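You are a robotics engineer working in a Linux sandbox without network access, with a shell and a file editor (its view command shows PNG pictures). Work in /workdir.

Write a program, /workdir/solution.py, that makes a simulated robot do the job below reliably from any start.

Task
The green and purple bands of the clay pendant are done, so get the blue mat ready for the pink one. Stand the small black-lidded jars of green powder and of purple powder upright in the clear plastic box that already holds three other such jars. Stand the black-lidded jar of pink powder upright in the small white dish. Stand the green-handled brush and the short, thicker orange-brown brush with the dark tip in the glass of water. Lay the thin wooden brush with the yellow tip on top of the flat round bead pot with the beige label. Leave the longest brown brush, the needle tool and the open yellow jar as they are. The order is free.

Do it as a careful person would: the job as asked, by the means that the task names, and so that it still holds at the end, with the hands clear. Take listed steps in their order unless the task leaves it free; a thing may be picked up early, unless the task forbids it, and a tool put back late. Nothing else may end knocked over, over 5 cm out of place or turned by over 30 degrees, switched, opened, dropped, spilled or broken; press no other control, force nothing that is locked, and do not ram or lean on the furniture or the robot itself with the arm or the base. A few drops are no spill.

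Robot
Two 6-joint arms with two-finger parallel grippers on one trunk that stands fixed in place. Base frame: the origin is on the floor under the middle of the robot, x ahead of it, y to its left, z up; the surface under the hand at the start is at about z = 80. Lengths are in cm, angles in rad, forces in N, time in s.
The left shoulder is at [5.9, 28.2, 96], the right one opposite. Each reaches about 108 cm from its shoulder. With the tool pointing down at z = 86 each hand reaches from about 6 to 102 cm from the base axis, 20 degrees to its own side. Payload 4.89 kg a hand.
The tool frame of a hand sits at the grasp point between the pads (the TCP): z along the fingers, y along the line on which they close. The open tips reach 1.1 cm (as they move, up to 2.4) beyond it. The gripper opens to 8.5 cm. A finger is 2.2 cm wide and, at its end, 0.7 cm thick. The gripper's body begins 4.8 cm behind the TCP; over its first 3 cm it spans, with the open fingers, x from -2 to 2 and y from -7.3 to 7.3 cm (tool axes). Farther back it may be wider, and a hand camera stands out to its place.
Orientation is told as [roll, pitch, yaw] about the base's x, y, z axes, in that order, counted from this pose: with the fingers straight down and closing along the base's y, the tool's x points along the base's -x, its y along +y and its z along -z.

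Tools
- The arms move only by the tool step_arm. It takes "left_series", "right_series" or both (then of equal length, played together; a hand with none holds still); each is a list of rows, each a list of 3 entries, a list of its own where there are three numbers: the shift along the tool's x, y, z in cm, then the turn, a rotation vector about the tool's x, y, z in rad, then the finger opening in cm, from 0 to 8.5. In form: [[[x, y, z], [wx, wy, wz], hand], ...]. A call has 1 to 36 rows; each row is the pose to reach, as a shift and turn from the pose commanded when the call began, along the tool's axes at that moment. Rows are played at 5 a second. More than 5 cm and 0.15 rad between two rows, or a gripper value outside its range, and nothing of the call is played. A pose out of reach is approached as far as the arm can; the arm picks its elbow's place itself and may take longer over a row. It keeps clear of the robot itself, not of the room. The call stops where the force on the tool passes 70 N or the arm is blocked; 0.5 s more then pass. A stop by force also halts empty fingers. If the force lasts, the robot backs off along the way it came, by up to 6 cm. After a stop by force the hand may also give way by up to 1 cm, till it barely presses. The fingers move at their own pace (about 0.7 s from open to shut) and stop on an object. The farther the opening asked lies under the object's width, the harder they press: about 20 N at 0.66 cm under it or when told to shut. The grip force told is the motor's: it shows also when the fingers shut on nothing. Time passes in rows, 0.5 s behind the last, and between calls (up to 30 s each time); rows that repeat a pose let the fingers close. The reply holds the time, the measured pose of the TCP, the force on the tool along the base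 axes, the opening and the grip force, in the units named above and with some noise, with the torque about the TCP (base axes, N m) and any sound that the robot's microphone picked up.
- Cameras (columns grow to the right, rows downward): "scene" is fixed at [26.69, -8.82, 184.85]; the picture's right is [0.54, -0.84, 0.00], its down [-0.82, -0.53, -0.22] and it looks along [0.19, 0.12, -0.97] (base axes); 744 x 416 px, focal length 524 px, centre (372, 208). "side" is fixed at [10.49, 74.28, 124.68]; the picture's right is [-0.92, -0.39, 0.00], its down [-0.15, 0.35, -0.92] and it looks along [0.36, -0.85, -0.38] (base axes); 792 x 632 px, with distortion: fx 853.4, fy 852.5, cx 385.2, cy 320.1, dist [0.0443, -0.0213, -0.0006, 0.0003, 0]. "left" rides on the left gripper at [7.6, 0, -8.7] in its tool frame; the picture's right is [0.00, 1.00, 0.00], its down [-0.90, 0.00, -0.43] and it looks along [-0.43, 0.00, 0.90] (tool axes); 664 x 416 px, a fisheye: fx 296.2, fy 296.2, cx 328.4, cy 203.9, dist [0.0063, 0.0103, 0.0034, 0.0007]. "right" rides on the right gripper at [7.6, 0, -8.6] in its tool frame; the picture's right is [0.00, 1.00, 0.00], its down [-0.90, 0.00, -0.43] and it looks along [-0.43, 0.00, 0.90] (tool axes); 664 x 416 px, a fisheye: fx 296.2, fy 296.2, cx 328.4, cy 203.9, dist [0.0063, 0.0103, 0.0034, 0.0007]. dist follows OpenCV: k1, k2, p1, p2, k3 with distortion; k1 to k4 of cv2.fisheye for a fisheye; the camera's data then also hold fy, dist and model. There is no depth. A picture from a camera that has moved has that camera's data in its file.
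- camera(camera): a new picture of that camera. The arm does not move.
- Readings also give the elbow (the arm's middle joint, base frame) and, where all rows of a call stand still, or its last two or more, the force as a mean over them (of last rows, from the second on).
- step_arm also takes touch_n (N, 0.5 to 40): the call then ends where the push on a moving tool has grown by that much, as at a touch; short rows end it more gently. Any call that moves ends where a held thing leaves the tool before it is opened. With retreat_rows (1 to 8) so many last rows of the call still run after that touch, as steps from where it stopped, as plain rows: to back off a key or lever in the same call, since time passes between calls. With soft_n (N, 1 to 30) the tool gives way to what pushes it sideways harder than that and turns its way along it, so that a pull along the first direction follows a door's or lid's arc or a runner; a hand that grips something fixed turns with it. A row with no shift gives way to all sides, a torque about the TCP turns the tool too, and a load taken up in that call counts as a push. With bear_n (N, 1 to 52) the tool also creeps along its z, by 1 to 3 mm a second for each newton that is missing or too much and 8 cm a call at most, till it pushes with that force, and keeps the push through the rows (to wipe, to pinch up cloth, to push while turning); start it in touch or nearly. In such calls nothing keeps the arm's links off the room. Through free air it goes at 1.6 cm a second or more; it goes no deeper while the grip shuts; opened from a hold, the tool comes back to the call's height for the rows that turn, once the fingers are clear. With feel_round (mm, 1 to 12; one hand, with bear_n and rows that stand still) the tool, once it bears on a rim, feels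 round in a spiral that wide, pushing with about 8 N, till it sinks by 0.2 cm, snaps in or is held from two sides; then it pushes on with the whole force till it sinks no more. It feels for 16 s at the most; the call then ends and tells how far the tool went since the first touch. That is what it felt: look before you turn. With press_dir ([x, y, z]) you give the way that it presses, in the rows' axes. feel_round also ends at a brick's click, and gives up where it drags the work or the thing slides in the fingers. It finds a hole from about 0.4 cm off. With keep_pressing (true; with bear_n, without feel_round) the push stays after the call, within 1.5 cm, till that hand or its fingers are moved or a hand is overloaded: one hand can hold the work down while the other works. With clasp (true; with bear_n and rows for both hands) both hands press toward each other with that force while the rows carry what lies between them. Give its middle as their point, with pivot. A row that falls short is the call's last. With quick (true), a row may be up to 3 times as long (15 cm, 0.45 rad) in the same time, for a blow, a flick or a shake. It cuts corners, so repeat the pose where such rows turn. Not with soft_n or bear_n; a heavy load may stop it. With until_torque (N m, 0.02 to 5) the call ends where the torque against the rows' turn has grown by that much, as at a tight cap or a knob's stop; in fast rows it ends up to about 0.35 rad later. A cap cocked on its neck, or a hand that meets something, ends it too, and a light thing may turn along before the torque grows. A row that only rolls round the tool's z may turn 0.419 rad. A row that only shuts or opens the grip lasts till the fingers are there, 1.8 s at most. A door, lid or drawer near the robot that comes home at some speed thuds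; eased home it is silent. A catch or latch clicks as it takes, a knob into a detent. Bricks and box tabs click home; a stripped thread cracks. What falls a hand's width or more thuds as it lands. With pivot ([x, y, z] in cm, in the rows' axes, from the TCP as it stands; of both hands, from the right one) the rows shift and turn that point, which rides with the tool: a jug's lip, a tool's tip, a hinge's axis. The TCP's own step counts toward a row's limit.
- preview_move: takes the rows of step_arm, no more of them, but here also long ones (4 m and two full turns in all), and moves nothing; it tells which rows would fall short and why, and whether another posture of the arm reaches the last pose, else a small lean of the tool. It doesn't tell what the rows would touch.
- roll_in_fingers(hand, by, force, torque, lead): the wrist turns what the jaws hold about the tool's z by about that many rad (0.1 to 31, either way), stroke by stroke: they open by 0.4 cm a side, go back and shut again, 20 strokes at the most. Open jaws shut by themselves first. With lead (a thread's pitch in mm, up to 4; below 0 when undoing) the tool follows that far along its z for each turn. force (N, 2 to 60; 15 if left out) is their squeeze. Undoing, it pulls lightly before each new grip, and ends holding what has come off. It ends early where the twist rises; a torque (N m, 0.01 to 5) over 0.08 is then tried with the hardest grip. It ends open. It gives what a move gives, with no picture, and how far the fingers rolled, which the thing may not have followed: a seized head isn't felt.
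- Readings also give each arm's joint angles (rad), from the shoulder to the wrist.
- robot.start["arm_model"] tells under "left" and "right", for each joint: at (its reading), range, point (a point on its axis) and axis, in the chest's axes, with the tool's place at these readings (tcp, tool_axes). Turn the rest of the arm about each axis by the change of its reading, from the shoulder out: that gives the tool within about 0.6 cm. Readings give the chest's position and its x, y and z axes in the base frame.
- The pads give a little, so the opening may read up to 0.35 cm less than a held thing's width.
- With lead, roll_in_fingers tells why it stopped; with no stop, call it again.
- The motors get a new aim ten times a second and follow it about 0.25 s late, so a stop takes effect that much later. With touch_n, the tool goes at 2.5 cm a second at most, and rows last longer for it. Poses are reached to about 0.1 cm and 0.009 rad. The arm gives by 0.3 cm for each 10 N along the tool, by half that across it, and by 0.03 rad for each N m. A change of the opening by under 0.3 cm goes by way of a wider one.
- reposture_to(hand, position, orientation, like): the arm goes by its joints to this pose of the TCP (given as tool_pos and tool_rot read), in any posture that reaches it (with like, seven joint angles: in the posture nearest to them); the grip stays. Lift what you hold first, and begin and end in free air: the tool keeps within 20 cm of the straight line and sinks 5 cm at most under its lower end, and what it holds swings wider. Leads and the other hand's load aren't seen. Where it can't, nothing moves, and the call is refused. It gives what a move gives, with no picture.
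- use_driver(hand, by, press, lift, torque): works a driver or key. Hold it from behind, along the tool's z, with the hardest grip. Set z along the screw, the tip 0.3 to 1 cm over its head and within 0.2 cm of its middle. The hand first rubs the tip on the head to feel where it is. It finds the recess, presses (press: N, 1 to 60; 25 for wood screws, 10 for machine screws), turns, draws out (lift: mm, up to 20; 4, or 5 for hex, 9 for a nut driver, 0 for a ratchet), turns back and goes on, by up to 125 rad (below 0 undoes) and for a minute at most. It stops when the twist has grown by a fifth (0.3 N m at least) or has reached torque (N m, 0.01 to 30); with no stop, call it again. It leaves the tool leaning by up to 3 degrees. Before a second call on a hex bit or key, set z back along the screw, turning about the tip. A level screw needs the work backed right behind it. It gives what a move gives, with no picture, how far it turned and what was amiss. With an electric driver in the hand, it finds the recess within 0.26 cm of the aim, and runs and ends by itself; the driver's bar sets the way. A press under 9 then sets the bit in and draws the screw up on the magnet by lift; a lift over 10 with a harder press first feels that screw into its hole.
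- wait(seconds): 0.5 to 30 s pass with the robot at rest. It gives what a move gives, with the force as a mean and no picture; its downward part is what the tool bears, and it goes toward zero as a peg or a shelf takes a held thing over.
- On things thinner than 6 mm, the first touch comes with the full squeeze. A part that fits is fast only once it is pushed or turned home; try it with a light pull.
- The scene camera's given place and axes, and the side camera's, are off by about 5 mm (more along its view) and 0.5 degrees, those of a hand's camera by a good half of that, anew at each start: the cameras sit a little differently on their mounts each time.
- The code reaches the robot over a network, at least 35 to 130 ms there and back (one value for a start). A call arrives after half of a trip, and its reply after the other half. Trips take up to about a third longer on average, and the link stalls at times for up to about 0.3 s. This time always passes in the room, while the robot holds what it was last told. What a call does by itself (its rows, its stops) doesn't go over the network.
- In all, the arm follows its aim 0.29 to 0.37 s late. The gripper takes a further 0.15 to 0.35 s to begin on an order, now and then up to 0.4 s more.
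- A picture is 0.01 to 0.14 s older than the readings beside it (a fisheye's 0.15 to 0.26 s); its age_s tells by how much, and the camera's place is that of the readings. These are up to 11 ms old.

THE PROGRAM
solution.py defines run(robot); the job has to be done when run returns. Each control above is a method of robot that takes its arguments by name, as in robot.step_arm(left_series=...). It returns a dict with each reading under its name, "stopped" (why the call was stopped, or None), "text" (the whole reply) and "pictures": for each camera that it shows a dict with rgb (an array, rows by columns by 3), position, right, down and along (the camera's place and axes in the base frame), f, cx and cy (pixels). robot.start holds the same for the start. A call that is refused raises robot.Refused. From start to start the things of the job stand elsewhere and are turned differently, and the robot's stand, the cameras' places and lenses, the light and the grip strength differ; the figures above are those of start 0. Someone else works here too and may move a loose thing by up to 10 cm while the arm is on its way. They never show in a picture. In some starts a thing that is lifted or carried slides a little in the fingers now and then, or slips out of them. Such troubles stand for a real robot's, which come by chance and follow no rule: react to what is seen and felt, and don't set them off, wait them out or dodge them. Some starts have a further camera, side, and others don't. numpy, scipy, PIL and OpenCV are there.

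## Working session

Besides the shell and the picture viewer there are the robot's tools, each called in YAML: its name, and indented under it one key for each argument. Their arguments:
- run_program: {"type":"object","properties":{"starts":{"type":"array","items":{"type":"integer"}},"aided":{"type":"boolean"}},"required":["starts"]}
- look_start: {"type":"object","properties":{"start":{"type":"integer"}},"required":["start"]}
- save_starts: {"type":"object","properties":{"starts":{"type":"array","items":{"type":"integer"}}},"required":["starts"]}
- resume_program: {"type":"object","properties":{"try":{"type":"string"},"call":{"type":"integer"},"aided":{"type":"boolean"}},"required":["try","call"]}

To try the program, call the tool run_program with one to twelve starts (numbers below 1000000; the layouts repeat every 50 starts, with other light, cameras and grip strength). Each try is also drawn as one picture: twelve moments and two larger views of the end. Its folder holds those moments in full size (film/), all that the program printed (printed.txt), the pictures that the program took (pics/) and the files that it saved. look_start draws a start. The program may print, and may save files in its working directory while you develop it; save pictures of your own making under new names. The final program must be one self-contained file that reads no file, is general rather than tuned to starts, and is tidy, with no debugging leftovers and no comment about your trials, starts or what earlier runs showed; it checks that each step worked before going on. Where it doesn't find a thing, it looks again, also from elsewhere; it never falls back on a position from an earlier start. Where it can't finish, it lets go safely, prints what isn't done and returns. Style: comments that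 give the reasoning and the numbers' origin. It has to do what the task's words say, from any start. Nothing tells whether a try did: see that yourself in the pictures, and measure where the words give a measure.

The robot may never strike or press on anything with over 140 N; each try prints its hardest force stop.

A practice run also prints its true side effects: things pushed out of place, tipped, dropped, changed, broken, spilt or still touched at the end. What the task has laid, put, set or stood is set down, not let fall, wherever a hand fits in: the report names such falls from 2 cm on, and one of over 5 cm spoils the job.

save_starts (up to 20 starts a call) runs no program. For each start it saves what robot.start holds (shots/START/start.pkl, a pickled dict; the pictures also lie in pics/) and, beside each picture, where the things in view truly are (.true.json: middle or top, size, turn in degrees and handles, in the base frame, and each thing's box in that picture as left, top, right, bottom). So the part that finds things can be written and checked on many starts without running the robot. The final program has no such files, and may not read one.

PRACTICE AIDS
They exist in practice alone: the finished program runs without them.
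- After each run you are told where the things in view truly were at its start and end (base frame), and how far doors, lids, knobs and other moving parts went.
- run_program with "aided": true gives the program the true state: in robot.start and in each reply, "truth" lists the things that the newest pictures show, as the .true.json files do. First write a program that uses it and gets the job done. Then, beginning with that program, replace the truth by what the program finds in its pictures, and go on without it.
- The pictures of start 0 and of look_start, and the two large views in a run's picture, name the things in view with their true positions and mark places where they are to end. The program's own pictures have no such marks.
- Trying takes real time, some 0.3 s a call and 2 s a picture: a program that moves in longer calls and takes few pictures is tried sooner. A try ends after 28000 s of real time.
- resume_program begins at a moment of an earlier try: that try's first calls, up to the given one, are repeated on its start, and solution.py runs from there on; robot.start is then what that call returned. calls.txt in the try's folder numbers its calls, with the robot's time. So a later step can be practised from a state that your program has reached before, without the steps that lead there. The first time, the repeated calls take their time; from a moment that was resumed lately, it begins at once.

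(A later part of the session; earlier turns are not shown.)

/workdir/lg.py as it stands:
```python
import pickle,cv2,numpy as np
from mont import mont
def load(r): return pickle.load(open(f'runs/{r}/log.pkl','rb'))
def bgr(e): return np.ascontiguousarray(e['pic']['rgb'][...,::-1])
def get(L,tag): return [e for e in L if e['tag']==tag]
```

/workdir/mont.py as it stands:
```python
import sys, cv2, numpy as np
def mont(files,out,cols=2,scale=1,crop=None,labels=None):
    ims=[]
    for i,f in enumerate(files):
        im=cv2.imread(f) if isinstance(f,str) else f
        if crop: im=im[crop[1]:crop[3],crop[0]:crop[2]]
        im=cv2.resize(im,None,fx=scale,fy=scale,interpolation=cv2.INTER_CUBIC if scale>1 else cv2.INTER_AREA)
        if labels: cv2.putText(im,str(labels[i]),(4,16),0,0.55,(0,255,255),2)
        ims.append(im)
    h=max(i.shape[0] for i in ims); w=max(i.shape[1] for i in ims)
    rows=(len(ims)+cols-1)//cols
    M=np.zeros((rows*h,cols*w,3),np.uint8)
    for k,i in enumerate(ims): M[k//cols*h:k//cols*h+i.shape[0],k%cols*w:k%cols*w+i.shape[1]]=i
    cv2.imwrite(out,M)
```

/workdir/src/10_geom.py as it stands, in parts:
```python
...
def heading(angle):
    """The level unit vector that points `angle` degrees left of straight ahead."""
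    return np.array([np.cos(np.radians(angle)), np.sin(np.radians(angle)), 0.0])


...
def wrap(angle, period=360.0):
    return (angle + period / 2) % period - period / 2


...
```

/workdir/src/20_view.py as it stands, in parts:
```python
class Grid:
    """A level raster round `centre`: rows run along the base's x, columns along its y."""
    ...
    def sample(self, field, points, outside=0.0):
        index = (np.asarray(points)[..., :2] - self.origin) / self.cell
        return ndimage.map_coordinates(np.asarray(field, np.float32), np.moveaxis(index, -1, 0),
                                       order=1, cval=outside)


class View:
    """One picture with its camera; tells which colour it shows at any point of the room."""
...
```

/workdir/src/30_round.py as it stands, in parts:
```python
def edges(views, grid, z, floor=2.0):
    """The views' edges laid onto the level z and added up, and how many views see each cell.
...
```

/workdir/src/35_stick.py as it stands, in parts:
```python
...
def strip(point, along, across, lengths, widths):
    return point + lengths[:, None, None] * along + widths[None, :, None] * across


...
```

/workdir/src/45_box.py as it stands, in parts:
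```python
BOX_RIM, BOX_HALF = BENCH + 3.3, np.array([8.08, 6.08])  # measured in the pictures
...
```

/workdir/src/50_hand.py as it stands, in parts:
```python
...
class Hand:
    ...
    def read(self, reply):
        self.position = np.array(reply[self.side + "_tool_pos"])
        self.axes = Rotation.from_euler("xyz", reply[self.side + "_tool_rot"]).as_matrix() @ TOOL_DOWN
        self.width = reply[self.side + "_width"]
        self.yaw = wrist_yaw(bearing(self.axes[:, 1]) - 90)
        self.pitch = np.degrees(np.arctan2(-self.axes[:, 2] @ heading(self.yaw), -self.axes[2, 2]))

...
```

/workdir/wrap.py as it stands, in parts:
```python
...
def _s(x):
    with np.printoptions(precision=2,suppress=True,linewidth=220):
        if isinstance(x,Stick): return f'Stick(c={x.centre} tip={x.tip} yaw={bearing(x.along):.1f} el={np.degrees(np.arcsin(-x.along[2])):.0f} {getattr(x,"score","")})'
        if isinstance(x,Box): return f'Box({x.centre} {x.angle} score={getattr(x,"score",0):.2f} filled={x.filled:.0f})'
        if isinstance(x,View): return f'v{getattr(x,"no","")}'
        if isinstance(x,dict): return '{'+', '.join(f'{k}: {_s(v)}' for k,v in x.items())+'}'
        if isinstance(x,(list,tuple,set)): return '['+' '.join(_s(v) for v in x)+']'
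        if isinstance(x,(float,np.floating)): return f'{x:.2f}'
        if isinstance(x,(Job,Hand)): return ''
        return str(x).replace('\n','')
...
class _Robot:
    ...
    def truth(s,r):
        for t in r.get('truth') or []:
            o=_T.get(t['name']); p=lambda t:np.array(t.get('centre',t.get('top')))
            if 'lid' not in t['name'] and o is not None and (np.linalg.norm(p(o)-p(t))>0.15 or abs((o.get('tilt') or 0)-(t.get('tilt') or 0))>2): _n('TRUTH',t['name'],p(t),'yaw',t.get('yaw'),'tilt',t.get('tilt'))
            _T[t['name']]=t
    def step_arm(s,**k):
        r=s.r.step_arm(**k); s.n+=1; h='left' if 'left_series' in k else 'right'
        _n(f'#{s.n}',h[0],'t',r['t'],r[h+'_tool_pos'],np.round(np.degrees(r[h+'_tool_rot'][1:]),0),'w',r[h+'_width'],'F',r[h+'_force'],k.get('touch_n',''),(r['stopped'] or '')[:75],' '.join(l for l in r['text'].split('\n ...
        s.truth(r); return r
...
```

```bash
cd /workdir && wc -l src/* wrap.py; grep -v "read_stick\|= straighten \[\[v0" runs/007_start0/trace.txt | cut -c1-230 | head -330
```

```text
   50 src/10_geom.py
   16 src/15_tint.py
  101 src/20_view.py
   57 src/25_calib.py
   41 src/30_round.py
   26 src/32_colour.py
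  187 src/35_stick.py
   80 src/40_things.py
  118 src/45_box.py
  105 src/50_hand.py
  477 src/60_job.py
   66 wrap.py
 1324 total
#1 l t 3.5 [44.91, 57.96, 109.94] [0. 0.] w 8.5 F [0.1, -0.6, 0.1]   
#2 r t 7.0 [45.14, -49.98, 110.06] [0. 0.] w 8.52 F [-0.1, 0.9, -0.7]   
TRUTH clay scrap [ 53.8 -34.6  83.9] yaw -124.0 tilt 1
TRUTH clay scrap [ 54.  -34.4  84.6] yaw 168.0 tilt 1
TRUTH clay scrap [ 53.8 -34.6  83.9] yaw -124.0 tilt 1
= find_mat [[v v v]] -> [[ 40.4 -14.   80.1] [ 67.6 -14.   80.1] [ 67.6  29.2  80.1] [ 40.4  29.2  80.1]] (0.1s)
#4 r t 11.9 [54.37, -3.29, 96.09] [-12. 110.] w 8.52 F [-0.2, -0.8, 0.5]   
view 1 right
#6 r t 16.1 [60.83, 1.29, 95.89] [20. 25.] w 8.52 F [-0.2, -0.4, -0.9]   
TRUTH letter stamp [63.4 -4.5 80.5] yaw 174.0 tilt 90
TRUTH letter stamp [72.3  8.6 85.1] yaw -139.0 tilt 90
TRUTH letter stamp [72.4  8.7 84.3] yaw -139.0 tilt 90
TRUTH letter stamp [64.1  2.1 80.5] yaw 168.0 tilt 90
TRUTH letter stamp [63.4 -4.5 80.5] yaw 174.0 tilt 90
TRUTH letter stamp [72.3  8.6 85.1] yaw -139.0 tilt 90
TRUTH letter stamp [72.4  8.7 84.3] yaw -139.0 tilt 90
view 2 right
#8 r t 20.1 [55.26, -3.97, 96.07] [  2. -60.] w 8.52 F [0.2, -0.2, 0.2]   
TRUTH letter stamp [63.4 -4.5 80.5] yaw 174.0 tilt 90
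view 3 right
#10 r t 23.0 [51.44, 10.01, 96.19] [  20. -110.] w 8.52 F [0.1, 0.0, 0.0]   
view 4 right
#12 r t 27.2 [52.65, 17.65, 95.94] [-12. -25.] w 8.52 F [0.6, -0.6, -0.4]   
TRUTH mixing dish [47.1 25.3 81.5] yaw 11.0 tilt 0
TRUTH mixing dish [47.1 25.3 80.5] yaw 11.0 tilt None
TRUTH mixing dish [47.1 25.3 81.5] yaw 11.0 tilt 0
view 5 right
#14 r t 31.3 [55.27, 19.27, 96.18] [ 2. 60.] w 8.52 F [0.5, 0.0, 1.0]   
TRUTH mixing dish [47.1 25.3 80.5] yaw 11.0 tilt None
TRUTH mixing dish [47.1 25.3 81.5] yaw 11.0 tilt 0
TRUTH mixing dish [47.1 25.3 80.5] yaw 11.0 tilt None
TRUTH mixing dish [47.1 25.3 81.5] yaw 11.0 tilt 0
view 6 right
= calibrate [[v1 v2 v3 v4 v5 v6] [54.   7.6 80.1]] -> [-0.07  0.21 -0.91 -0.   -0.   -0.  ] (1.7s)
  = rings [[v1 v2 v3 v4 v5 v6] dish [54.   7.6 80.1] [22.6 30.6]] -> [[0.77 [47.09 25.3  82.8 ]]] (1.0s)
= find_round [[v1 v2 v3 v4 v5 v6] dish [54.   7.6 80.1] [22.6 30.6]] -> [47.09 25.3  82.8 ] (1.0s)
  = rings [[v1 v2 v3 v4 v5 v6] glass [54.   7.6 80.1] [22.6 30.6]] -> [[0.52 [44.34 -6.78 87.7 ]]] (1.0s)
= find_round [[v1 v2 v3 v4 v5 v6] glass [54.   7.6 80.1] [22.6 30.6]] -> [44.34 -6.78 87.7 ] (1.0s)
  = rings [[v1 v2 v3 v4 v5 v6] bead pot [54.   7.6 80.1] [22.6 30.6]] -> [[0.82 [57.26  1.6  81.45]] [0.71 [52.8  -7.17 81.45]]] (1.0s)
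= find_round [[v1 v2 v3 v4 v5 v6] bead pot [54.   7.6 80.1] [22.6 30.6]] -> [57.26  1.6  81.45] (1.0s)
  = rings [[v1 v2 v3 v4 v5 v6] jar [54.   7.6 80.1] [22.6 30.6]] -> [[0.74 [60.06 -7.93 83.7 ]] [0.70 [60.49 18.15 83.7 ]] [0.57 [55.21 24.93 83.7 ]] [0.47 [51.08  5.92 83.7 ]] [0.31 [46.96 24.43 83.7 ]]] (0.9s)
= find_jars [[v1 v2 v3 v4 v5 v6] [54.   7.6 80.1] [22.6 30.6] [green jar purple jar pink jar short brush green brush yellow-tipped brush dish glass bead pot]] -> {green jar: [60.06 -7.93 83.7 ], pink jar: [60.49 18.15 83.7 ], purp
= straighten [[v1 v2 v3 v4 v5 v6] [44.1   4.75 80.4 ] [-0.21  0.98  0.  ] [-0.98 -0.21  0.  ] [-7.  -6.8 -6.6 -6.4 -6.2 -6.  -5.8 -5.6 -5.4 -5.2 -5.  -4.8 -4.6 -4.4 -4.2 -4.  -3.8 -3.6 -3.4 -3.2 -3.  -2.8 -2.6 -2.4 -2.2 -2.  -1.8 
= straighten [[v1 v2 v3 v4 v5 v6] [41.1  7.3 80.4] [-0.03  1.    0.  ] [-1.   -0.03  0.  ] [-7.  -6.8 -6.6 -6.4 -6.2 -6.  -5.8 -5.6 -5.4 -5.2 -5.  -4.8 -4.6 -4.4 -4.2 -4.  -3.8 -3.6 -3.4 -3.2 -3.  -2.8 -2.6 -2.4 -2.2 -2.  -1.8 -1.
= straighten [[v1 v2 v3 v4 v5 v6] [60.6  29.35 80.4 ] [1. 0. 0.] [0. 1. 0.] [-7.  -6.8 -6.6 -6.4 -6.2 -6.  -5.8 -5.6 -5.4 -5.2 -5.  -4.8 -4.6 -4.4 -4.2 -4.  -3.8 -3.6 -3.4 -3.2 -3.  -2.8 -2.6 -2.4 -2.2 -2.  -1.8 -1.6 -1.4 -1.2 -1.
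= straighten [[v1 v2 v3 v4 v5 v6] [ 53.1 -11.3  80.4] [-0.99  0.14  0.  ] [-0.14 -0.99  0.  ] [-7.  -6.8 -6.6 -6.4 -6.2 -6.  -5.8 -5.6 -5.4 -5.2 -5.  -4.8 -4.6 -4.4 -4.2 -4.  -3.8 -3.6 -3.4 -3.2 -3.  -2.8 -2.6 -2.4 -2.2 -2.  -1.8 
= straighten [[v1 v2 v3 v4 v5 v6] [57.   8.8 80.4] [-0.85  0.53  0.  ] [-0.53 -0.85  0.  ] [-7.  -6.8 -6.6 -6.4 -6.2 -6.  -5.8 -5.6 -5.4 -5.2 -5.  -4.8 -4.6 -4.4 -4.2 -4.  -3.8 -3.6 -3.4 -3.2 -3.  -2.8 -2.6 -2.4 -2.2 -2.  -1.8 -1.
= straighten [[v1 v2 v3 v4 v5 v6] [48.45  4.   80.4 ] [-0.37  0.93  0.  ] [-0.93 -0.37  0.  ] [-7.  -6.8 -6.6 -6.4 -6.2 -6.  -5.8 -5.6 -5.4 -5.2 -5.  -4.8 -4.6 -4.4 -4.2 -4.  -3.8 -3.6 -3.4 -3.2 -3.  -2.8 -2.6 -2.4 -2.2 -2.  -1.8 
= straighten [[v1 v2 v3 v4 v5 v6] [76.65 28.   80.4 ] [1. 0. 0.] [0. 1. 0.] [-7.  -6.8 -6.6 -6.4 -6.2 -6.  -5.8 -5.6 -5.4 -5.2 -5.  -4.8 -4.6 -4.4 -4.2 -4.  -3.8 -3.6 -3.4 -3.2 -3.  -2.8 -2.6 -2.4 -2.2 -2.  -1.8 -1.6 -1.4 -1.2 -1.
= straighten [[v1 v2 v3 v4 v5 v6] [69.   6.1 80.4] [0. 1. 0.] [-1.  0.  0.] [-7.  -6.8 -6.6 -6.4 -6.2 -6.  -5.8 -5.6 -5.4 -5.2 -5.  -4.8 -4.6 -4.4 -4.2 -4.  -3.8 -3.6 -3.4 -3.2 -3.  -2.8 -2.6 -2.4 -2.2 -2.  -1.8 -1.6 -1.4 -1.2 -1.
= jar_clusters [[v1 v2 v3 v4 v5 v6 v] [54.   7.6 80.1]] -> [[ 65.91 -23.35  83.4 ] [ 68.64 -39.57  83.4 ] [ 56.86 -43.93  83.4 ]] (0.6s)
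> search_box [ [[ 65.91 -23.35  83.4 ] [ 68.64 -39.57  83.4 ] [ 56.86 -43.93  83.4 ]]]
  #16 r t 46.2 [65.95, -23.66, 96.02] [-8. 85.] w 8.52 F [-0.3, 0.1, -0.6]   
  TRUTH mixing dish [47.1 25.3 80.5] yaw 11.0 tilt None
  view 7 right
  #18 r t 50.2 [65.69, -23.34, 96.14] [-8.  0.] w 8.52 F [0.7, 0.6, -0.7]   
  view 8 right
  #20 r t 54.2 [65.9, -23.05, 96.06] [ -8. -85.] w 8.52 F [0.3, 0.9, 0.3]   
  view 9 right
  = find_box [[v7 v8 v9] [ 65.91 -23.35  83.4 ]] -> Box([ 69.21 -25.35  83.4 ] 64.5 score=0.27 filled=43) (3.0s)
= search_box  -> True (3.2s)
> persist [ green jar]
  > take_jar [ green jar]
    #22 r t 61.2 [59.88, -8.07, 96.09] [0. 0.] w 5.52 F [0.2, 0.4, 0.0]   
    #23 r t 62.8 [60.0, -7.81, 90.04] [0. 0.] w 5.52 F [0.1, 0.8, 0.0]   
    view 10 right
      = rings [[v10] jar [60.06 -7.93 83.7 ] 2.70 0.00] -> [[0.75 [60.14 -7.95 83.7 ]] [0.33 [62.46 -5.44 83.7 ]]] (0.0s)
    = still_there [ v10 jar [60.06 -7.93 83.7 ] 1.20 0.00] -> [60.14 -7.95 83.7 ] (0.0s)
    #25 r t 64.0 [60.2, -7.99, 87.91] [0. 0.] w 5.52 F [0.0, -0.1, -0.1]   
    #26 r t 66.2 [60.09, -7.95, 84.51] [0. 0.] w 5.52 F [0.3, -0.2, -0.8] 5  
    #27 r t 68.1 [60.09, -7.94, 84.52] [0. 0.] w 3.6 F [-0.7, 0.0, 0.2]   
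  > into_box [ green jar]
    = free_spot [Box([ 69.21 -25.35  83.4 ] 64.5 score=0.27 filled=43) True] -> [[ 72.21 -25.95] -10.50] (0.1s)
    #28 r t 69.7 [60.26, -8.13, 91.16] [0. 0.] w 3.6 F [0.5, 0.2, 0.5]   
    TRUTH green mica jar [60.2 -8.1 88.4] yaw 35.0 tilt 0
    #29 r t 72.3 [72.34, -25.62, 91.27] [ -0. -10.] w 3.6 F [0.9, 0.1, 0.0]   
    TRUTH green mica jar [ 72.3 -25.6  88.5] yaw 24.0 tilt 0
    view 11 right
    = unmoved [Box([ 69.21 -25.35  83.4 ] 64.5 score=0.27 filled=43) v11] -> True (0.1s)
    #31 r t 75.5 [72.15, -26.08, 85.8] [ -0. -10.] w 3.6 F [-0.1, -0.3, 0.9] 3  
    TRUTH green mica jar [ 72.1 -26.1  83. ] yaw 24.0 tilt 0
    #32 r t 77.7 [72.17, -25.94, 84.55] [ -0. -10.] w 3.6 F [0.0, 1.2, 0.2] 2.5 stopped in row 8 (right hand): the force on the tool changed by as much as  
    TRUTH green mica jar [ 72.2 -25.9  81.8] yaw 24.0 tilt 0
    #33 r t 79.6 [72.17, -25.94, 84.55] [ -0. -10.] w 4.42 F [-0.4, 1.1, 0.6]   
  > inspect [ box]
    #34 r t 81.5 [71.94, -25.93, 96.04] [ -0. -10.] w 4.42 F [-0.2, 0.5, 0.1]   
    #35 r t 84.2 [69.25, -25.11, 96.13] [ -8. -60.] w 8.51 F [0.2, 0.1, -0.2]   
    view 12 right
    #37 r t 88.2 [68.91, -25.42, 95.99] [-8. 25.] w 8.51 F [0.4, -0.7, -0.7]   
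    view 13 right
    #39 r t 92.3 [69.32, -25.53, 96.21] [ -8. 110.] w 8.51 F [0.3, 0.5, -0.8]   
    view 14 right
    = find_box [[v12 v13 v14] [ 69.21 -25.35  83.4 ]] -> Box([ 69.21 -25.35  83.4 ] 63.5 score=0.29 filled=49) (3.0s)
      = rings [[v12 v13 v14] jar [ 69.21 -25.35  83.4 ] 9] -> [[0.76 [ 63.78 -26.47  83.7 ]] [0.68 [ 72.14 -25.93  83.7 ]] [0.31 [ 66.73 -23.03  83.7 ]]] (0.1s)
    = in_place [ green jar [v12 v13 v14]] -> True (0.1s)
      = rings [[v12 v13 v14] jar [ 69.21 -25.35  83.4 ] 9] -> [[0.76 [ 63.78 -26.47  83.7 ]] [0.68 [ 72.14 -25.93  83.7 ]] [0.31 [ 66.73 -23.03  83.7 ]]] (0.1s)
    = in_place [ purple jar [v12 v13 v14]] -> False (0.1s)
  = inspect  -> [green jar] (3.3s)
= persist  -> True (3.6s)
> persist [ purple jar]
  > take_jar [ purple jar]
    #41 r t 100.4 [55.25, 25.01, 96.22] [ 0. -0.] w 5.52 F [1.1, -0.2, 0.4]   
    TRUTH mixing dish [47.1 25.3 81.5] yaw 11.0 tilt 0
    #42 r t 101.9 [55.16, 24.88, 90.13] [-0. -0.] w 5.52 F [0.3, 0.6, 0.0]   
    TRUTH mixing dish [47.1 25.3 80.5] yaw 11.0 tilt None
    TRUTH mixing dish [47.1 25.3 81.5] yaw 11.0 tilt 0
    TRUTH mixing dish [47.1 25.3 80.5] yaw 11.0 tilt None
    TRUTH mixing dish [47.1 25.3 81.5] yaw 11.0 tilt 0
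    view 15 right
      = rings [[v15] jar [55.21 24.93 83.7 ] 2.70 0.00] -> [[0.77 [55.28 25.01 83.7 ]] [0.32 [56.9  20.61 83.7 ]]] (0.0s)
    = still_there [ v15 jar [55.21 24.93 83.7 ] 1.20 0.00] -> [55.28 25.01 83.7 ] (0.0s)
    #44 r t 103.1 [55.22, 24.91, 87.64] [ 0. -0.] w 5.52 F [-0.6, 1.2, 0.1]   
    TRUTH mixing dish [47.1 25.3 80.5] yaw 11.0 tilt None
    TRUTH mixing dish [47.1 25.3 81.5] yaw 11.0 tilt 0
    #45 r t 105.2 [55.44, 24.95, 84.71] [-0. -0.] w 5.52 F [0.2, 0.6, 0.0] 5  
    TRUTH mixing dish [47.1 25.3 80.5] yaw 11.0 tilt None
    TRUTH mixing dish [47.1 25.3 81.5] yaw 11.0 tilt 0
    #46 r t 107.3 [55.44, 24.95, 84.72] [ 0. -0.] w 3.6 F [0.9, 0.1, 0.4]   
    TRUTH mixing dish [47.1 25.3 80.5] yaw 11.0 tilt None
    TRUTH mixing dish [47.1 25.3 81.5] yaw 11.0 tilt 0
  > into_box [ purple jar]
    = free_spot [Box([ 69.21 -25.35  83.4 ] 63.5 score=0.29 filled=49) False] -> [[ 71.91 -21.45] 48.50] (0.0s)
    #47 r t 108.9 [55.48, 24.85, 91.27] [ 0. -0.] w 3.6 F [-0.1, 0.7, -0.4]   
    TRUTH purple mica jar [55.3 24.9 88.4] yaw 92.0 tilt 0
    TRUTH mixing dish [47.1 25.3 80.5] yaw 11.0 tilt None
    TRUTH mixing dish [47.1 25.3 81.5] yaw 11.0 tilt 0
    #48 r t 113.6 [71.99, -21.42, 90.96] [ 0. 49.] w 3.6 F [0.1, 0.2, 0.1]   
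    TRUTH purple mica jar [ 71.9 -21.6  88. ] yaw 141.0 tilt 0
    TRUTH mixing dish [47.1 25.3 80.5] yaw 11.0 tilt None
    view 16 right
    = unmoved [Box([ 69.21 -25.35  83.4 ] 63.5 score=0.29 filled=49) v16] -> True (0.1s)
    #50 r t 116.7 [71.73, -21.26, 85.84] [ 0. 49.] w 3.6 F [-0.8, 0.2, -0.3] 3  
    TRUTH purple mica jar [ 71.6 -21.4  82.9] yaw 141.0 tilt 0
    #51 r t 118.7 [71.91, -21.44, 84.74] [ 0. 49.] w 3.6 F [0.5, 0.2, 1.0] 2.5 stopped in row 7 (right hand): the force on the tool changed by as much as  
    TRUTH purple mica jar [ 71.8 -21.6  81.8] yaw 141.0 tilt 0
    #52 r t 120.6 [71.79, -21.51, 84.74] [ 0. 49.] w 4.4 F [-0.4, -0.9, 0.4]   
  > inspect [ box]
    #53 r t 122.5 [71.89, -21.63, 96.04] [ 0. 49.] w 4.4 F [1.0, -0.2, -0.5]   
    #54 r t 124.7 [69.15, -25.64, 96.13] [-8. 60.] w 8.49 F [0.8, 0.1, -0.6]   
    view 17 right
    #56 r t 128.7 [68.95, -25.04, 96.21] [ -8. -25.] w 8.49 F [-0.6, -0.2, -0.1]   
    view 18 right
    #58 r t 132.7 [69.24, -25.04, 96.07] [  -8. -110.] w 8.49 F [-0.6, -0.4, -0.6]   
    view 19 right
    = find_box [[v17 v18 v19] [ 69.21 -25.35  83.4 ]] -> Box([ 69.11 -25.45  83.4 ] 62.0 score=0.31 filled=51) (2.5s)
      = rings [[v17 v18 v19] jar [ 69.11 -25.45  83.4 ] 9] -> [[0.76 [ 63.77 -26.47  83.7 ]] [0.68 [ 71.77 -21.55  83.7 ]] [0.63 [ 72.14 -25.93  83.7 ]]] (0.1s)
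    = in_place [ green jar [v17 v18 v19]] -> True (0.1s)
      = rings [[v17 v18 v19] jar [ 69.11 -25.45  83.4 ] 9] -> [[0.76 [ 63.77 -26.47  83.7 ]] [0.68 [ 71.77 -21.55  83.7 ]] [0.63 [ 72.14 -25.93  83.7 ]]] (0.1s)
    = in_place [ purple jar [v17 v18 v19]] -> True (0.1s)
  = inspect  -> [green jar purple jar] (2.8s)
= persist  -> True (3.0s)
> persist [ pink jar]
  > take_jar [ pink jar]
    #60 r t 140.2 [60.36, 17.84, 96.02] [-0. -0.] w 5.48 F [0.1, -0.3, -0.3]   
    TRUTH letter stamp [72.3  8.6 85.1] yaw -139.0 tilt 90
    TRUTH letter stamp [73.   9.2 85.1] yaw -139.0 tilt 90
    #61 r t 141.7 [60.66, 18.43, 90.38] [-0. -0.] w 5.48 F [-0.5, -0.7, 0.7]   
    view 20 right
      = rings [[v20] jar [60.49 18.15 83.7 ] 2.70 0.00] -> [[0.69 [60.57 18.09 83.7 ]] [0.39 [62.83 15.48 83.7 ]]] (0.0s)
    = still_there [ v20 jar [60.49 18.15 83.7 ] 1.20 0.00] -> [60.57 18.09 83.7 ] (0.0s)
    #63 r t 143.1 [60.54, 18.05, 87.57] [-0. -0.] w 5.48 F [-0.6, -0.4, 0.0]   
    #64 r t 145.2 [60.47, 17.98, 84.68] [-0. -0.] w 5.48 F [0.7, -0.4, -0.2] 5  
    #65 r t 147.3 [60.48, 17.98, 84.68] [ 0. -0.] w 3.59 F [0.0, 1.2, -0.8]   
  > into_dish [ pink jar]
    #66 r t 148.8 [60.23, 17.96, 91.06] [ 0. -0.] w 3.59 F [0.8, -0.1, 0.5]   
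    TRUTH pink mica jar [60.2 18.  88.2] yaw 28.0 tilt 0
    #67 r t 150.8 [50.24, 25.42, 91.01] [-0. -0.] w 3.59 F [0.6, -1.6, 1.6]   
    TRUTH pink mica jar [50.3 25.5 88.2] yaw 28.0 tilt 1
    TRUTH mixing dish [47.1 25.3 81.5] yaw 11.0 tilt 0
    TRUTH mixing dish [47.1 25.3 80.5] yaw 11.0 tilt None
    TRUTH mixing dish [47.1 25.3 81.5] yaw 11.0 tilt 0
    view 21 right
      = rings [[v21] dish [47.09 25.3  82.8 ] 2.70 0.00] -> [[0.75 [47.1  25.31 82.8 ]]] (0.0s)
    = still_there [ v21 dish [47.09 25.3  82.8 ] 1.20] -> [47.1  25.31 82.8 ] (0.0s)
    #69 r t 152.2 [47.07, 25.44, 89.48] [-0.  0.] w 3.59 F [0.2, 0.9, -0.6]   
    TRUTH pink mica jar [47.1 25.4 86.6] yaw 28.0 tilt 1
    TRUTH mixing dish [47.1 25.3 80.5] yaw 11.0 tilt None
    TRUTH mixing dish [47.1 25.3 81.5] yaw 11.0 tilt 0
    #70 r t 154.4 [47.05, 25.17, 86.39] [-0.  0.] w 3.59 F [0.4, -0.5, -0.9] 3  
    TRUTH pink mica jar [47.1 25.2 83.5] yaw 29.0 tilt 1
    TRUTH mixing dish [47.1 25.3 80.5] yaw 11.0 tilt None
    TRUTH mixing dish [47.1 25.3 81.5] yaw 11.0 tilt 0
    #71 r t 156.6 [47.19, 25.24, 85.06] [-0.  0.] w 3.59 F [-0.5, 0.3, 0.7] 2.5 stopped in row 8 (right hand): the force on the tool changed by as much as  
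    TRUTH pink mica jar [47.2 25.2 82.2] yaw 28.0 tilt 1
    TRUTH mixing dish [47.1 25.3 80.5] yaw 11.0 tilt None
    TRUTH mixing dish [47.1 25.3 81.5] yaw 11.0 tilt 0
    #72 r t 158.3 [47.24, 25.15, 85.05] [-0.  0.] w 4.41 F [-0.8, -0.9, 0.7]   
    TRUTH mixing dish [47.1 25.3 80.5] yaw 11.0 tilt None
    TRUTH mixing dish [47.1 25.3 81.5] yaw 11.0 tilt 0
  > inspect [ dish]
    #73 r t 160.3 [47.27, 25.22, 96.19] [-0.  0.] w 4.41 F [0.9, 0.5, -0.4]   
    TRUTH mixing dish [47.1 25.3 80.5] yaw 11.0 tilt None
    TRUTH mixing dish [47.1 25.3 81.5] yaw 11.0 tilt 0
    #74 r t 164.2 [46.96, 25.06, 96.01] [-8. 85.] w 8.5 F [-0.3, -0.1, -0.8]   
    TRUTH mixing dish [47.1 25.3 80.5] yaw 11.0 tilt None
    TRUTH mixing dish [47.1 25.3 81.5] yaw 11.0 tilt 0
    TRUTH mixing dish [47.1 25.3 80.5] yaw 11.0 tilt None
    TRUTH mixing dish [47.1 25.3 81.5] yaw 11.0 tilt 0
    view 22 right
    #76 r t 168.2 [46.84, 25.33, 96.06] [-8.  0.] w 8.5 F [0.6, 0.0, 0.4]   
    TRUTH mixing dish [47.1 25.3 80.5] yaw 11.0 tilt None
    TRUTH mixing dish [47.1 25.3 81.5] yaw 11.0 tilt 0
    TRUTH mixing dish [47.1 25.3 80.5] yaw 11.0 tilt None
    TRUTH mixing dish [47.1 25.3 81.5] yaw 11.0 tilt 0
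    view 23 right
    #78 r t 172.2 [47.13, 25.51, 96.04] [ -8. -85.] w 8.5 F [0.2, -0.3, 0.5]   
    TRUTH mixing dish [47.1 25.3 80.5] yaw 11.0 tilt None
    TRUTH mixing dish [47.1 25.3 81.5] yaw 11.0 tilt 0
    TRUTH mixing dish [47.1 25.3 80.5] yaw 11.0 tilt None
    TRUTH mixing dish [47.1 25.3 81.5] yaw 11.0 tilt 0
    view 24 right
        = rings [[v22 v23 v24] dish [47.1  25.31 82.8 ] 15] -> [[0.73 [47.07 25.4  82.8 ]]] (0.2s)
      = find_round [[v22 v23 v24] dish [47.1  25.31 82.8 ] 15] -> [47.07 25.4  82.8 ] (0.2s)
      = rings [[v22 v23 v24] jar [47.07 25.4  82.8 ] 3 0.40] -> [[0.72 [47.22 25.25 84.1 ]]] (0.0s)
    = in_place [ pink jar [v22 v23 v24]] -> True (0.2s)
  = inspect  -> [pink jar] (0.4s)
= persist  -> True (0.6s)
> persist [ short brush]
  > take_brush [ short brush]
    #80 r t 175.1 [43.38, 6.78, 96.41] [  0. -79.] w 5.01 F [-0.1, 0.3, 0.0]   
    TRUTH mixing dish [47.1 25.3 80.5] yaw 11.0 tilt None
    #81 r t 176.6 [43.86, 6.92, 90.37] [  0. -79.] w 5.01 F [0.4, -0.1, 0.6]   
    view 25 right
      = straighten [[v25] [44.18  4.36 80.4 ] [ 0.19 -0.98 -0.  ] [ 0.98  0.19 -0.  ] [-7.5 -7.3 -7.1 -6.9 -6.7 -6.5 -6.3 -6.1 -5.9 -5.7 -5.5 -5.3 -5.1 -4.9 -4.7 -4.5 -4.3 -4.1 -3.9 -3.7 -3.5 -3.3 -3.1 -2.9 -2.7 -2.5 -2.3 -2.1 -1.
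    = find_brush_again [[v25] short brush Stick(c=[44.18  4.36 80.4 ] tip=[45.87 -4.38 80.4 ] yaw=-79.0 el=0 )] -> Stick(c=[44.3   3.97 80.4 ] tip=[46.   -4.76 80.4 ] yaw=-79.0 el=0 ) (0.1s)
    = grip_point [ v25 Stick(c=[44.3   3.97 80.4 ] tip=[46.   -4.76 80.4 ] yaw=-79.0 el=0 ) 11.50] -> 11.50 (0.0s)
    #83 r t 178.1 [43.95, 6.77, 87.04] [  0. -79.] w 1.83 F [-0.4, 0.1, -0.2]   
    #84 r t 180.6 [43.55, 6.53, 83.05] [  0. -79.] w 1.83 F [0.0, -0.3, -0.3] 5  
    #85 r t 182.1 [43.79, 6.51, 82.54] [  0. -79.] w 1.83 F [-1.0, -0.3, 1.3] 4 stopped in row 5 (right hand): the force on the tool changed by as much as  
    #86 r t 184.4 [43.7, 6.5, 82.54] [  0. -79.] w 0.61 F [1.3, 0.2, 0.4]   
    #87 r t 185.9 [43.25, 8.38, 82.91] [  0. -79.] w 0.61 F [-0.3, 0.2, -0.9]   
    TRUTH short paint brush [43.7  6.4 80.8] yaw -79.0 tilt 0
  > into_glass [ short brush]
    = glass_pose [ [44.34 -6.78 87.7 ]] -> [0 [45.64 -6.78 80.8 ]] (0.1s)
    #88 r t 187.7 [43.13, 8.21, 91.57] [  0. -79.] w 0.61 F [0.1, 0.6, -0.5]   
    TRUTH short paint brush [43.5  6.2 89.4] yaw -79.0 tilt 0
    #89 r t 191.4 [41.95, -6.53, 101.71] [ 0. -0.] w 0.61 F [-0.1, 0.8, -0.1]   
    TRUTH short paint brush [44.  -6.5 99.6] yaw 0.0 tilt 0
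    #90 r t 194.5 [41.87, -6.62, 101.64] [66. -0.] w 0.61 F [-0.3, 0.7, -0.2]   
    TRUTH short paint brush [40.8 -6.6 98.9] yaw 0.0 tilt 65
    #91 l t 199.1 [41.43, 11.71, 111.74] [-42. -90.] w 8.5 F [0.0, 0.1, 0.3]   
    view 26 left
      = rings [[v26] glass [44.34 -6.78 87.7 ] 3.00 0.00] -> [[0.45 [44.47 -7.71 87.7 ]] [0.40 [49.34 -1.4  87.7 ]] [0.34 [49.53 -7.11 87.7 ]] [0.34 [50.03 -3.32 87.7 ]]] (0.0s)
    = still_there [ v26 glass [44.34 -6.78 87.7 ] 1.50] -> [44.47 -7.71 87.7 ] (0.0s)
    = straighten [[v26] [ 39.95  -6.61 100.78] [ 0.41 -0.   -0.91] [-0.91  0.   -0.41] [-5.5 -5.3 -5.1 -4.9 -4.7 -4.5 -4.3 -4.1 -3.9 -3.7 -3.5 -3.3 -3.1 -2.9 -2.7 -2.5 -2.3 -2.1  2.   2.2  2.4  2.6  2.8  3.   3.2  3.4  3.6  3.8  4
    #93 r t 200.3 [41.18, -6.81, 101.38] [66. -0.] w 0.61 F [-0.1, 0.2, 0.7]   
    TRUTH short paint brush [40.1 -6.8 98.7] yaw 0.0 tilt 65
    #94 r t 204.5 [42.74, -6.68, 93.21] [66. -0.] w 0.61 F [0.9, -1.2, 0.3] 2  
    TRUTH short paint brush [41.6 -6.7 90.5] yaw 0.0 tilt 65
    #95 r t 207.1 [42.48, -6.63, 91.42] [66. -0.] w 0.61 F [0.2, 0.2, -0.3] 2 stopped in row 10 (right hand): the force on the tool changed by as much as 
    TRUTH short paint brush [41.4 -6.6 88.7] yaw -1.0 tilt 64
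    #96 r t 209.0 [42.48, -6.63, 91.42] [66. -0.] w 2.49 F [0.1, 0.8, 0.6]   
    TRUTH short paint brush [41.7 -6.6 87.8] yaw 0.0 tilt 53
    #97 r t 210.5 [48.18, -6.55, 93.93] [66. -0.] w 2.49 F [0.0, 0.1, -0.6]   
    #98 l t 215.0 [44.66, 57.94, 110.06] [0. 0.] w 8.5 F [0.9, -0.3, -0.8]   
    #99 r t 216.8 [47.97, -6.59, 102.01] [66. -0.] w 2.49 F [-0.1, 0.4, 0.5]   
    #100 r t 219.9 [48.01, -6.67, 102.12] [ 0. -0.] w 2.49 F [0.4, 0.5, 0.1]   
  > inspect [ glass]
    #101 r t 223.0 [44.2, -6.72, 96.11] [ -8. -60.] w 8.53 F [-0.1, -0.4, 0.4]   
    view 27 right
    #103 r t 227.0 [44.07, -6.77, 96.07] [-8. 25.] w 8.53 F [0.2, -1.0, 0.1]   
    view 28 right
    #105 r t 231.0 [44.34, -7.12, 96.18] [ -8. 110.] w 8.53 F [0.4, 0.1, -0.2]   
    view 29 right
        = rings [[v27 v28 v29] glass [44.34 -6.78 87.7 ] 15] -> [[0.46 [44.34 -6.94 87.7 ]]] (0.2s)
      = find_round [[v27 v28 v29] glass [44.34 -6.78 87.7 ] 15] -> [44.34 -6.94 87.7 ] (0.2s)
      = find_standing [[v27 v28 v29] [44.34 -6.94 87.7 ] short brush] -> Stick(c=[41.58 -6.35 88.  ] tip=[46.81 -6.47 80.8 ] yaw=-1.3 el=54 0.6891194925885895) (0.6s)
    = in_place [ short brush [v27 v28 v29]] -> True (0.8s)
        = rings [[v27 v28 v29] glass [44.34 -6.94 87.7 ] 15] -> [[0.45 [44.33 -6.9  87.7 ]]] (0.2s)
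      = find_round [[v27 v28 v29] glass [44.34 -6.94 87.7 ] 15] -> [44.33 -6.9  87.7 ] (0.2s)
      = find_standing [[v27 v28 v29] [44.33 -6.9  87.7 ] green brush] -> None (0.5s)
    = in_place [ green brush [v27 v28 v29]] -> False (0.7s)
  = inspect  -> [short brush] (1.6s)
= persist  -> True (2.0s)
> persist [ green brush]
  > take_brush [ green brush]
    #107 r t 233.9 [44.44, -7.3, 100.81] [ -8. 110.] w 8.53 F [-0.5, -0.5, -0.2]   
    #108 r t 237.8 [45.35, 0.99, 100.79] [-4. 21.] w 5.06 F [0.5, 0.1, -0.7]   
    #109 r t 241.7 [46.65, 8.87, 100.94] [ -0. -69.] w 5.06 F [-0.2, -0.6, 0.0]   
    #110 r t 243.4 [46.75, 8.93, 90.69] [ -0. -69.] w 5.06 F [-0.5, 0.8, 0.4]   
    view 30 right
      = straighten [[v30] [47.39  6.7  80.4 ] [ 0.36 -0.93 -0.  ] [ 0.93  0.36 -0.  ] [-7.5 -7.3 -7.1 -6.9 -6.7 -6.5 -6.3 -6.1 -5.9 -5.7 -5.5 -5.3 -5.1 -4.9 -4.7 -4.5 -4.3 -4.1 -3.9 -3.7 -3.5 -3.3 -3.1 -2.9 -2.7 -2.5 -2.3 -2.1 -1.
    = find_brush_again [[v30] green brush Stick(c=[47.39  6.7  80.4 ] tip=[50.71 -1.77 80.4 ] yaw=-68.6 el=0 )] -> Stick(c=[47.47  6.63 80.4 ] tip=[50.8  -1.85 80.4 ] yaw=-68.6 el=0 ) (0.1s)
    = grip_point [ v30 Stick(c=[47.47  6.63 80.4 ] tip=[50.8  -1.85 80.4 ] yaw=-68.6 el=0 ) 11.50] -> 10.00 (0.0s)
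    #112 r t 245.0 [46.88, 7.59, 86.94] [ -0. -69.] w 1.84 F [0.6, -0.1, 0.4]   
    #113 r t 247.5 [47.16, 7.54, 82.91] [ -0. -69.] w 1.84 F [0.5, 1.6, -0.9] 5  
    #114 r t 248.9 [47.02, 7.58, 82.52] [ -0. -69.] w 1.84 F [0.7, 0.8, 0.3] 4 stopped in row 4 (right hand): the force on the tool changed by as much as  
    #115 r t 251.2 [46.95, 7.49, 82.54] [ -0. -69.] w 0.49 F [0.0, 0.4, 0.7]   
    TRUTH thin paint brush [47.3  6.7 80.4] yaw -69.0 tilt 4
  > into_glass [ green brush]
    = glass_pose [ [44.33 -6.9  87.7 ]] -> [20 [45.96 -7.58 80.8 ]] (0.1s)
    #116 r t 253.6 [47.33, 7.47, 100.08] [ -0. -69.] w 0.49 F [-0.5, -0.2, 0.8]   
    TRUTH thin paint brush [47.6  6.7 97.9] yaw -69.0 tilt 4
    #117 r t 257.6 [42.61, -8.95, 99.78] [-0. 20.] w 0.49 F [0.1, 0.9, 0.0]   
    TRUTH thin paint brush [43.4 -8.6 97.6] yaw 20.0 tilt 4
    #118 r t 260.9 [42.53, -8.81, 100.02] [66. 20.] w 0.49 F [0.5, -0.6, -1.1]   
    TRUTH thin paint brush [41.  -9.4 98.4] yaw 20.0 tilt 66
    #119 l t 265.6 [35.05, 9.58, 111.87] [-42. -70.] w 8.5 F [0.1, 0.1, -0.1]   
    view 31 left
      = rings [[v31] glass [44.33 -6.9  87.7 ] 3.00 0.00] -> [[0.59 [49.17 -1.47 87.7 ]] [0.54 [44.98 -7.9  87.7 ]] [0.40 [38.51 -7.52 87.7 ]] [0.34 [43.64 -4.67 87.7 ]] [0.33 [ 38.3  -10.36  87.7 ]] [0.31 [40.15 -4.09 87.7 ]] [0.
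    = still_there [ v31 glass [44.33 -6.9  87.7 ] 1.50] -> [44.98 -7.9  87.7 ] (0.0s)
    = straighten [[v31] [40.72 -9.46 99.17] [ 0.38  0.14 -0.91] [-0.86 -0.31 -0.4 ] [-5.5 -5.3 -5.1 -4.9 -4.7 -4.5 -4.3 -4.1 -3.9 -3.7 -3.5 -3.3 -3.1 -2.9 -2.7 -2.5 -2.3 -2.1  2.   2.2  2.4  2.6  2.8  3.   3.2  3.4  3.6  3.8  4.  
    #121 r t 266.8 [42.43, -8.86, 100.02] [66. 20.] w 0.49 F [0.1, -0.2, 0.7]   
    #122 r t 271.1 [43.7, -8.6, 91.85] [66. 19.] w 0.49 F [-0.7, -0.7, -0.4] 2  
    TRUTH thin paint brush [42.2 -9.2 90.2] yaw 19.0 tilt 66
    #123 r t 273.2 [43.7, -8.36, 90.64] [66. 20.] w 0.49 F [0.1, -0.7, -0.1] 2 stopped in row 8 (right hand): the force on the tool changed by as much as  
    TRUTH thin paint brush [42.1 -8.9 89. ] yaw 20.0 tilt 65
    #124 r t 275.1 [43.73, -8.44, 90.64] [66. 20.] w 2.47 F [0.7, -0.4, 0.0]   
    TRUTH thin paint brush [41.6 -7.8 88. ] yaw 9.0 tilt 57
    #125 r t 276.7 [49.06, -6.53, 93.23] [66. 20.] w 2.47 F [-0.6, -0.2, 0.0]   
    #126 l t 281.4 [45.02, 58.16, 109.97] [0. 0.] w 8.5 F [-0.4, -0.3, -0.1]   
    #127 r t 283.1 [48.97, -6.72, 102.12] [66. 20.] w 2.47 F [0.3, 0.3, -0.3]   
    #128 r t 286.4 [48.87, -6.48, 102.02] [ 0. 20.] w 2.47 F [0.7, -0.6, 0.0]   
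  > inspect [ glass]
    #129 r t 288.8 [43.21, -9.07, 101.95] [-8. 60.] w 8.5 F [1.0, -0.2, -0.6]   
    view 32 right
    #131 r t 292.8 [41.93, -6.01, 101.7] [ -8. -25.] w 8.5 F [-0.2, -0.3, -0.2]   
    view 33 right
    #133 r t 296.8 [45.23, -4.42, 101.84] [  -8. -110.] w 8.5 F [-0.3, 0.6, 0.1]   
    view 34 right
        = rings [[v32 v33 v34] glass [44.33 -6.9  87.7 ] 15] -> [[0.41 [44.42 -6.71 87.7 ]]] (0.2s)
      = find_round [[v32 v33 v34] glass [44.33 -6.9  87.7 ] 15] -> [44.42 -6.71 87.7 ] (0.2s)
      = find_standing [[v32 v33 v34] [44.42 -6.71 87.7 ] short brush] -> Stick(c=[41.63 -6.85 87.93] tip=[46.95 -6.84 80.8 ] yaw=0.1 el=53 0.745395649683232) (0.7s)
    = in_place [ short brush [v32 v33 v34]] -> True (0.9s)
        = rings [[v32 v33 v34] glass [44.42 -6.71 87.7 ] 15] -> [[0.41 [44.41 -6.71 87.7 ]]] (0.2s)
      = find_round [[v32 v33 v34] glass [44.42 -6.71 87.7 ] 15] -> [44.41 -6.71 87.7 ] (0.2s)
      = find_standing [[v32 v33 v34] [44.41 -6.71 87.7 ] green brush] -> Stick(c=[41.48 -7.64 88.19] tip=[46.7  -6.66 80.8 ] yaw=10.7 el=54 0.7182129232290279) (0.7s)
    = in_place [ green brush [v32 v33 v34]] -> True (0.9s)
  = inspect  -> [short brush green brush] (1.9s)
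= persist  -> True (2.4s)
```

View /workdir/runs/007_start0/film.png

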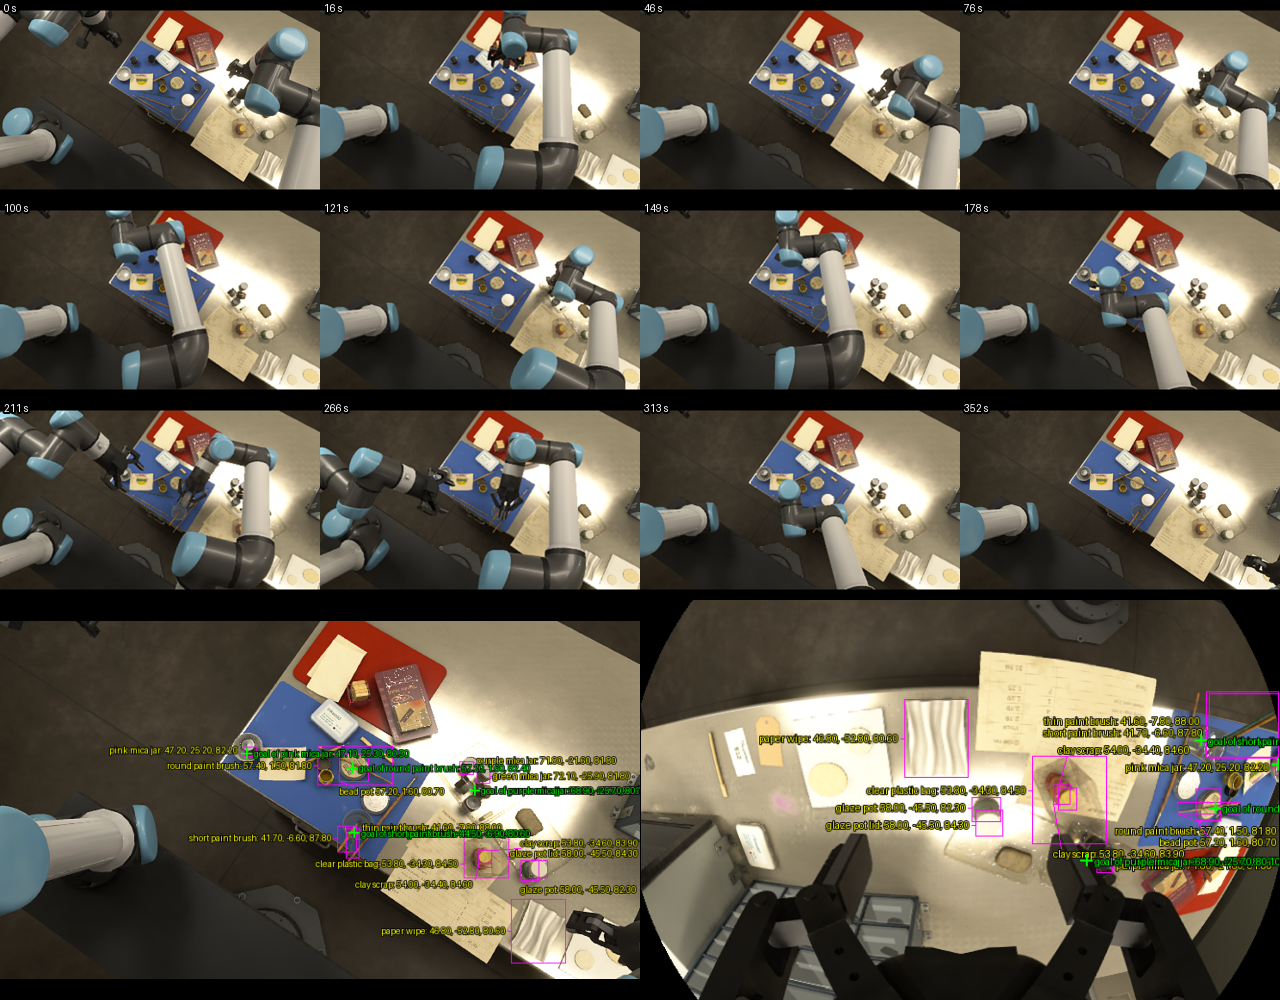

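```bash
cd /workdir && python - <<'E'
import re,glob,numpy as np
np.set_printoptions(precision=2,suppress=True)
E=[];P=[]
for f in glob.glob('runs/005*/printed.txt'):
    prev=None
    for l in open(f):
        m=re.match(r'right t \S+ cmd \[(.*?)\] err \[(.*?)\].*None$',l.strip())
        if l.startswith('right') and not m: prev=None
        if m:
            c=np.array(m.group(1).split(),float); e=np.array(m.group(2).split(),float)
            if np.abs(e).max()<0.6:
                if prev is not None: P.append((np.linalg.norm(c-prev[0]),*prev[1],*e))
                prev=(c,e)
P=np.array(P)
for lo,hi in((0,0.01),(0.01,2.5),(2.5,6),(6,15),(15,99)):
    Q=P[(P[:,0]>=lo)&(P[:,0]<hi)]; print(lo,hi,len(Q),'sd',Q[:,4:].std(0),'mean',Q[:,4:].mean(0),'corr',np.array([np.corrcoef(Q[:,1+i],Q[:,4+i])[0,1] for i in range(3)]))
E
python - <<'E'
p='/workdir/wrap.py'; s=open(p).read()
s=s.replace("""            o=_T.get(t['name']); p=lambda t:np.array(t.get('centre',t.get('top')))
            if 'lid' not in t['name'] and o is not None""","""            key=t['name']+('' if 'centre' in t else ' top'); o=_T.get(key); p=lambda t:np.array(t.get('centre',t.get('top')))
            if not any(k in t['name'] for k in('lid','stamp','scrap','top')) and 'centre' in t and o is not None""")
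s=s.replace("            _T[t['name']]=t\n","            _T[key]=t\n")
s=s.replace("        if isinstance(x,dict):","        if isinstance(x,np.ndarray) and x.size>12: return '..'\n        if isinstance(x,dict):")
s=s.replace("(r['stopped'] or '')[:75]","(r['stopped'] or '').replace('the force on the tool changed by as much as was asked','TOUCH').replace('stopped in row','').replace('(right hand)','').split(';')[0][:75]")
open(p,'w').write(s)
p='/workdir/dev.py'; s=open(p).read()
s+='''
def W(e,mount=None): return View(e['pic'],e.get('w'),e.get('mount') if mount is None else mount,e.get('jar',False))
def T3(L,i,n):
    T=L[i]['truth']; t=T.get(n) or T.get(n+' top'); return np.array(t.get('centre',t.get('top')))
def trace(r): return open(f'runs/{r}/trace.txt').read().split('\\n')
def loadm(r):
    L=load(r); m=[e['mount'] for e in L if e['cam']=='right'][-1]
    return L,[W(e,m if e['cam']=='right' else None) for e in L]
'''
open(p,'w').write(s)
E
rm -f v/a.png; cat > /tmp/t.py <<'E'
import sys; sys.path.insert(0,'/workdir')
from dev import *
L,vs=loadm('007_start0')
print(pickle.load(open('v/005_start0.mount','rb')))
c=np.array([68.9,-25.6,0]); run_=np.linspace(-.8,.8,40)[:,None]
for z in (83.2,83.4,83.6,83.8,84.0):
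    g=Grid(c,12,0.1); f,n=edges([vs[i] for i in (7,8,9,12,13,14,17,18,19)],g,z); f=(f/np.maximum(n,2)*np.exp(-2j*np.radians(64))).real
    out=[]
    for i,sg in((0,1),(1,-1)):
        for end in(1,-1):
            hs=np.arange(-0.7,0.7,0.05)+BOX_HALF[i]; ax=[heading(64)[:2],heading(154)[:2]]
            sc=[sg*g.sample(f,c[:2]+end*h*ax[i]+run_*BOX_HALF[1-i]*ax[1-i]).mean() for h in hs]
            out+=[hs[np.argmax(sc)],max(sc)]
    print(z,np.array(out))
mont([bgr(L[i]) for i in (26,31,33,len(L)-4,len(L)-2,len(L)-1)],'v/a.png',2,1)
E
python /tmp/t.py
```

```text
0 0.01 26 sd [0.1  0.07 0.08] mean [-0.01  0.   -0.  ] corr [0.94 0.9  0.93]
0.01 2.5 25 sd [0.06 0.06 0.07] mean [-0.02 -0.01  0.01] corr [0.61 0.49 0.57]
2.5 6 51 sd [0.1  0.07 0.09] mean [-0.02  0.01 -0.01] corr [0.74 0.48 0.72]
6 15 108 sd [0.09 0.1  0.08] mean [-0.02 -0.01  0.01] corr [0.42 0.28 0.32]
15 99 61 sd [0.08 0.09 0.09] mean [-0.02  0.01 -0.  ] corr [0.11 0.24 0.13]
{'left': array([-0.04, -0.25,  0.16,  0.  , -0.  , -0.  ]), 'right': array([-0.05,  0.03, -0.35, -0.  , -0.  , -0.  ])}
83.2 [8.43 0.27 8.18 0.42 6.08 0.44 6.53 0.41]
83.4 [8.33 0.36 8.18 0.37 6.03 0.42 6.43 0.5 ]
83.6 [8.28 0.37 8.13 0.34 6.03 0.41 6.28 0.59]
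83.8 [8.13 0.33 8.18 0.31 6.28 0.4  6.18 0.65]
84.0 [8.03 0.29 8.13 0.32 6.13 0.36 6.08 0.57]
```

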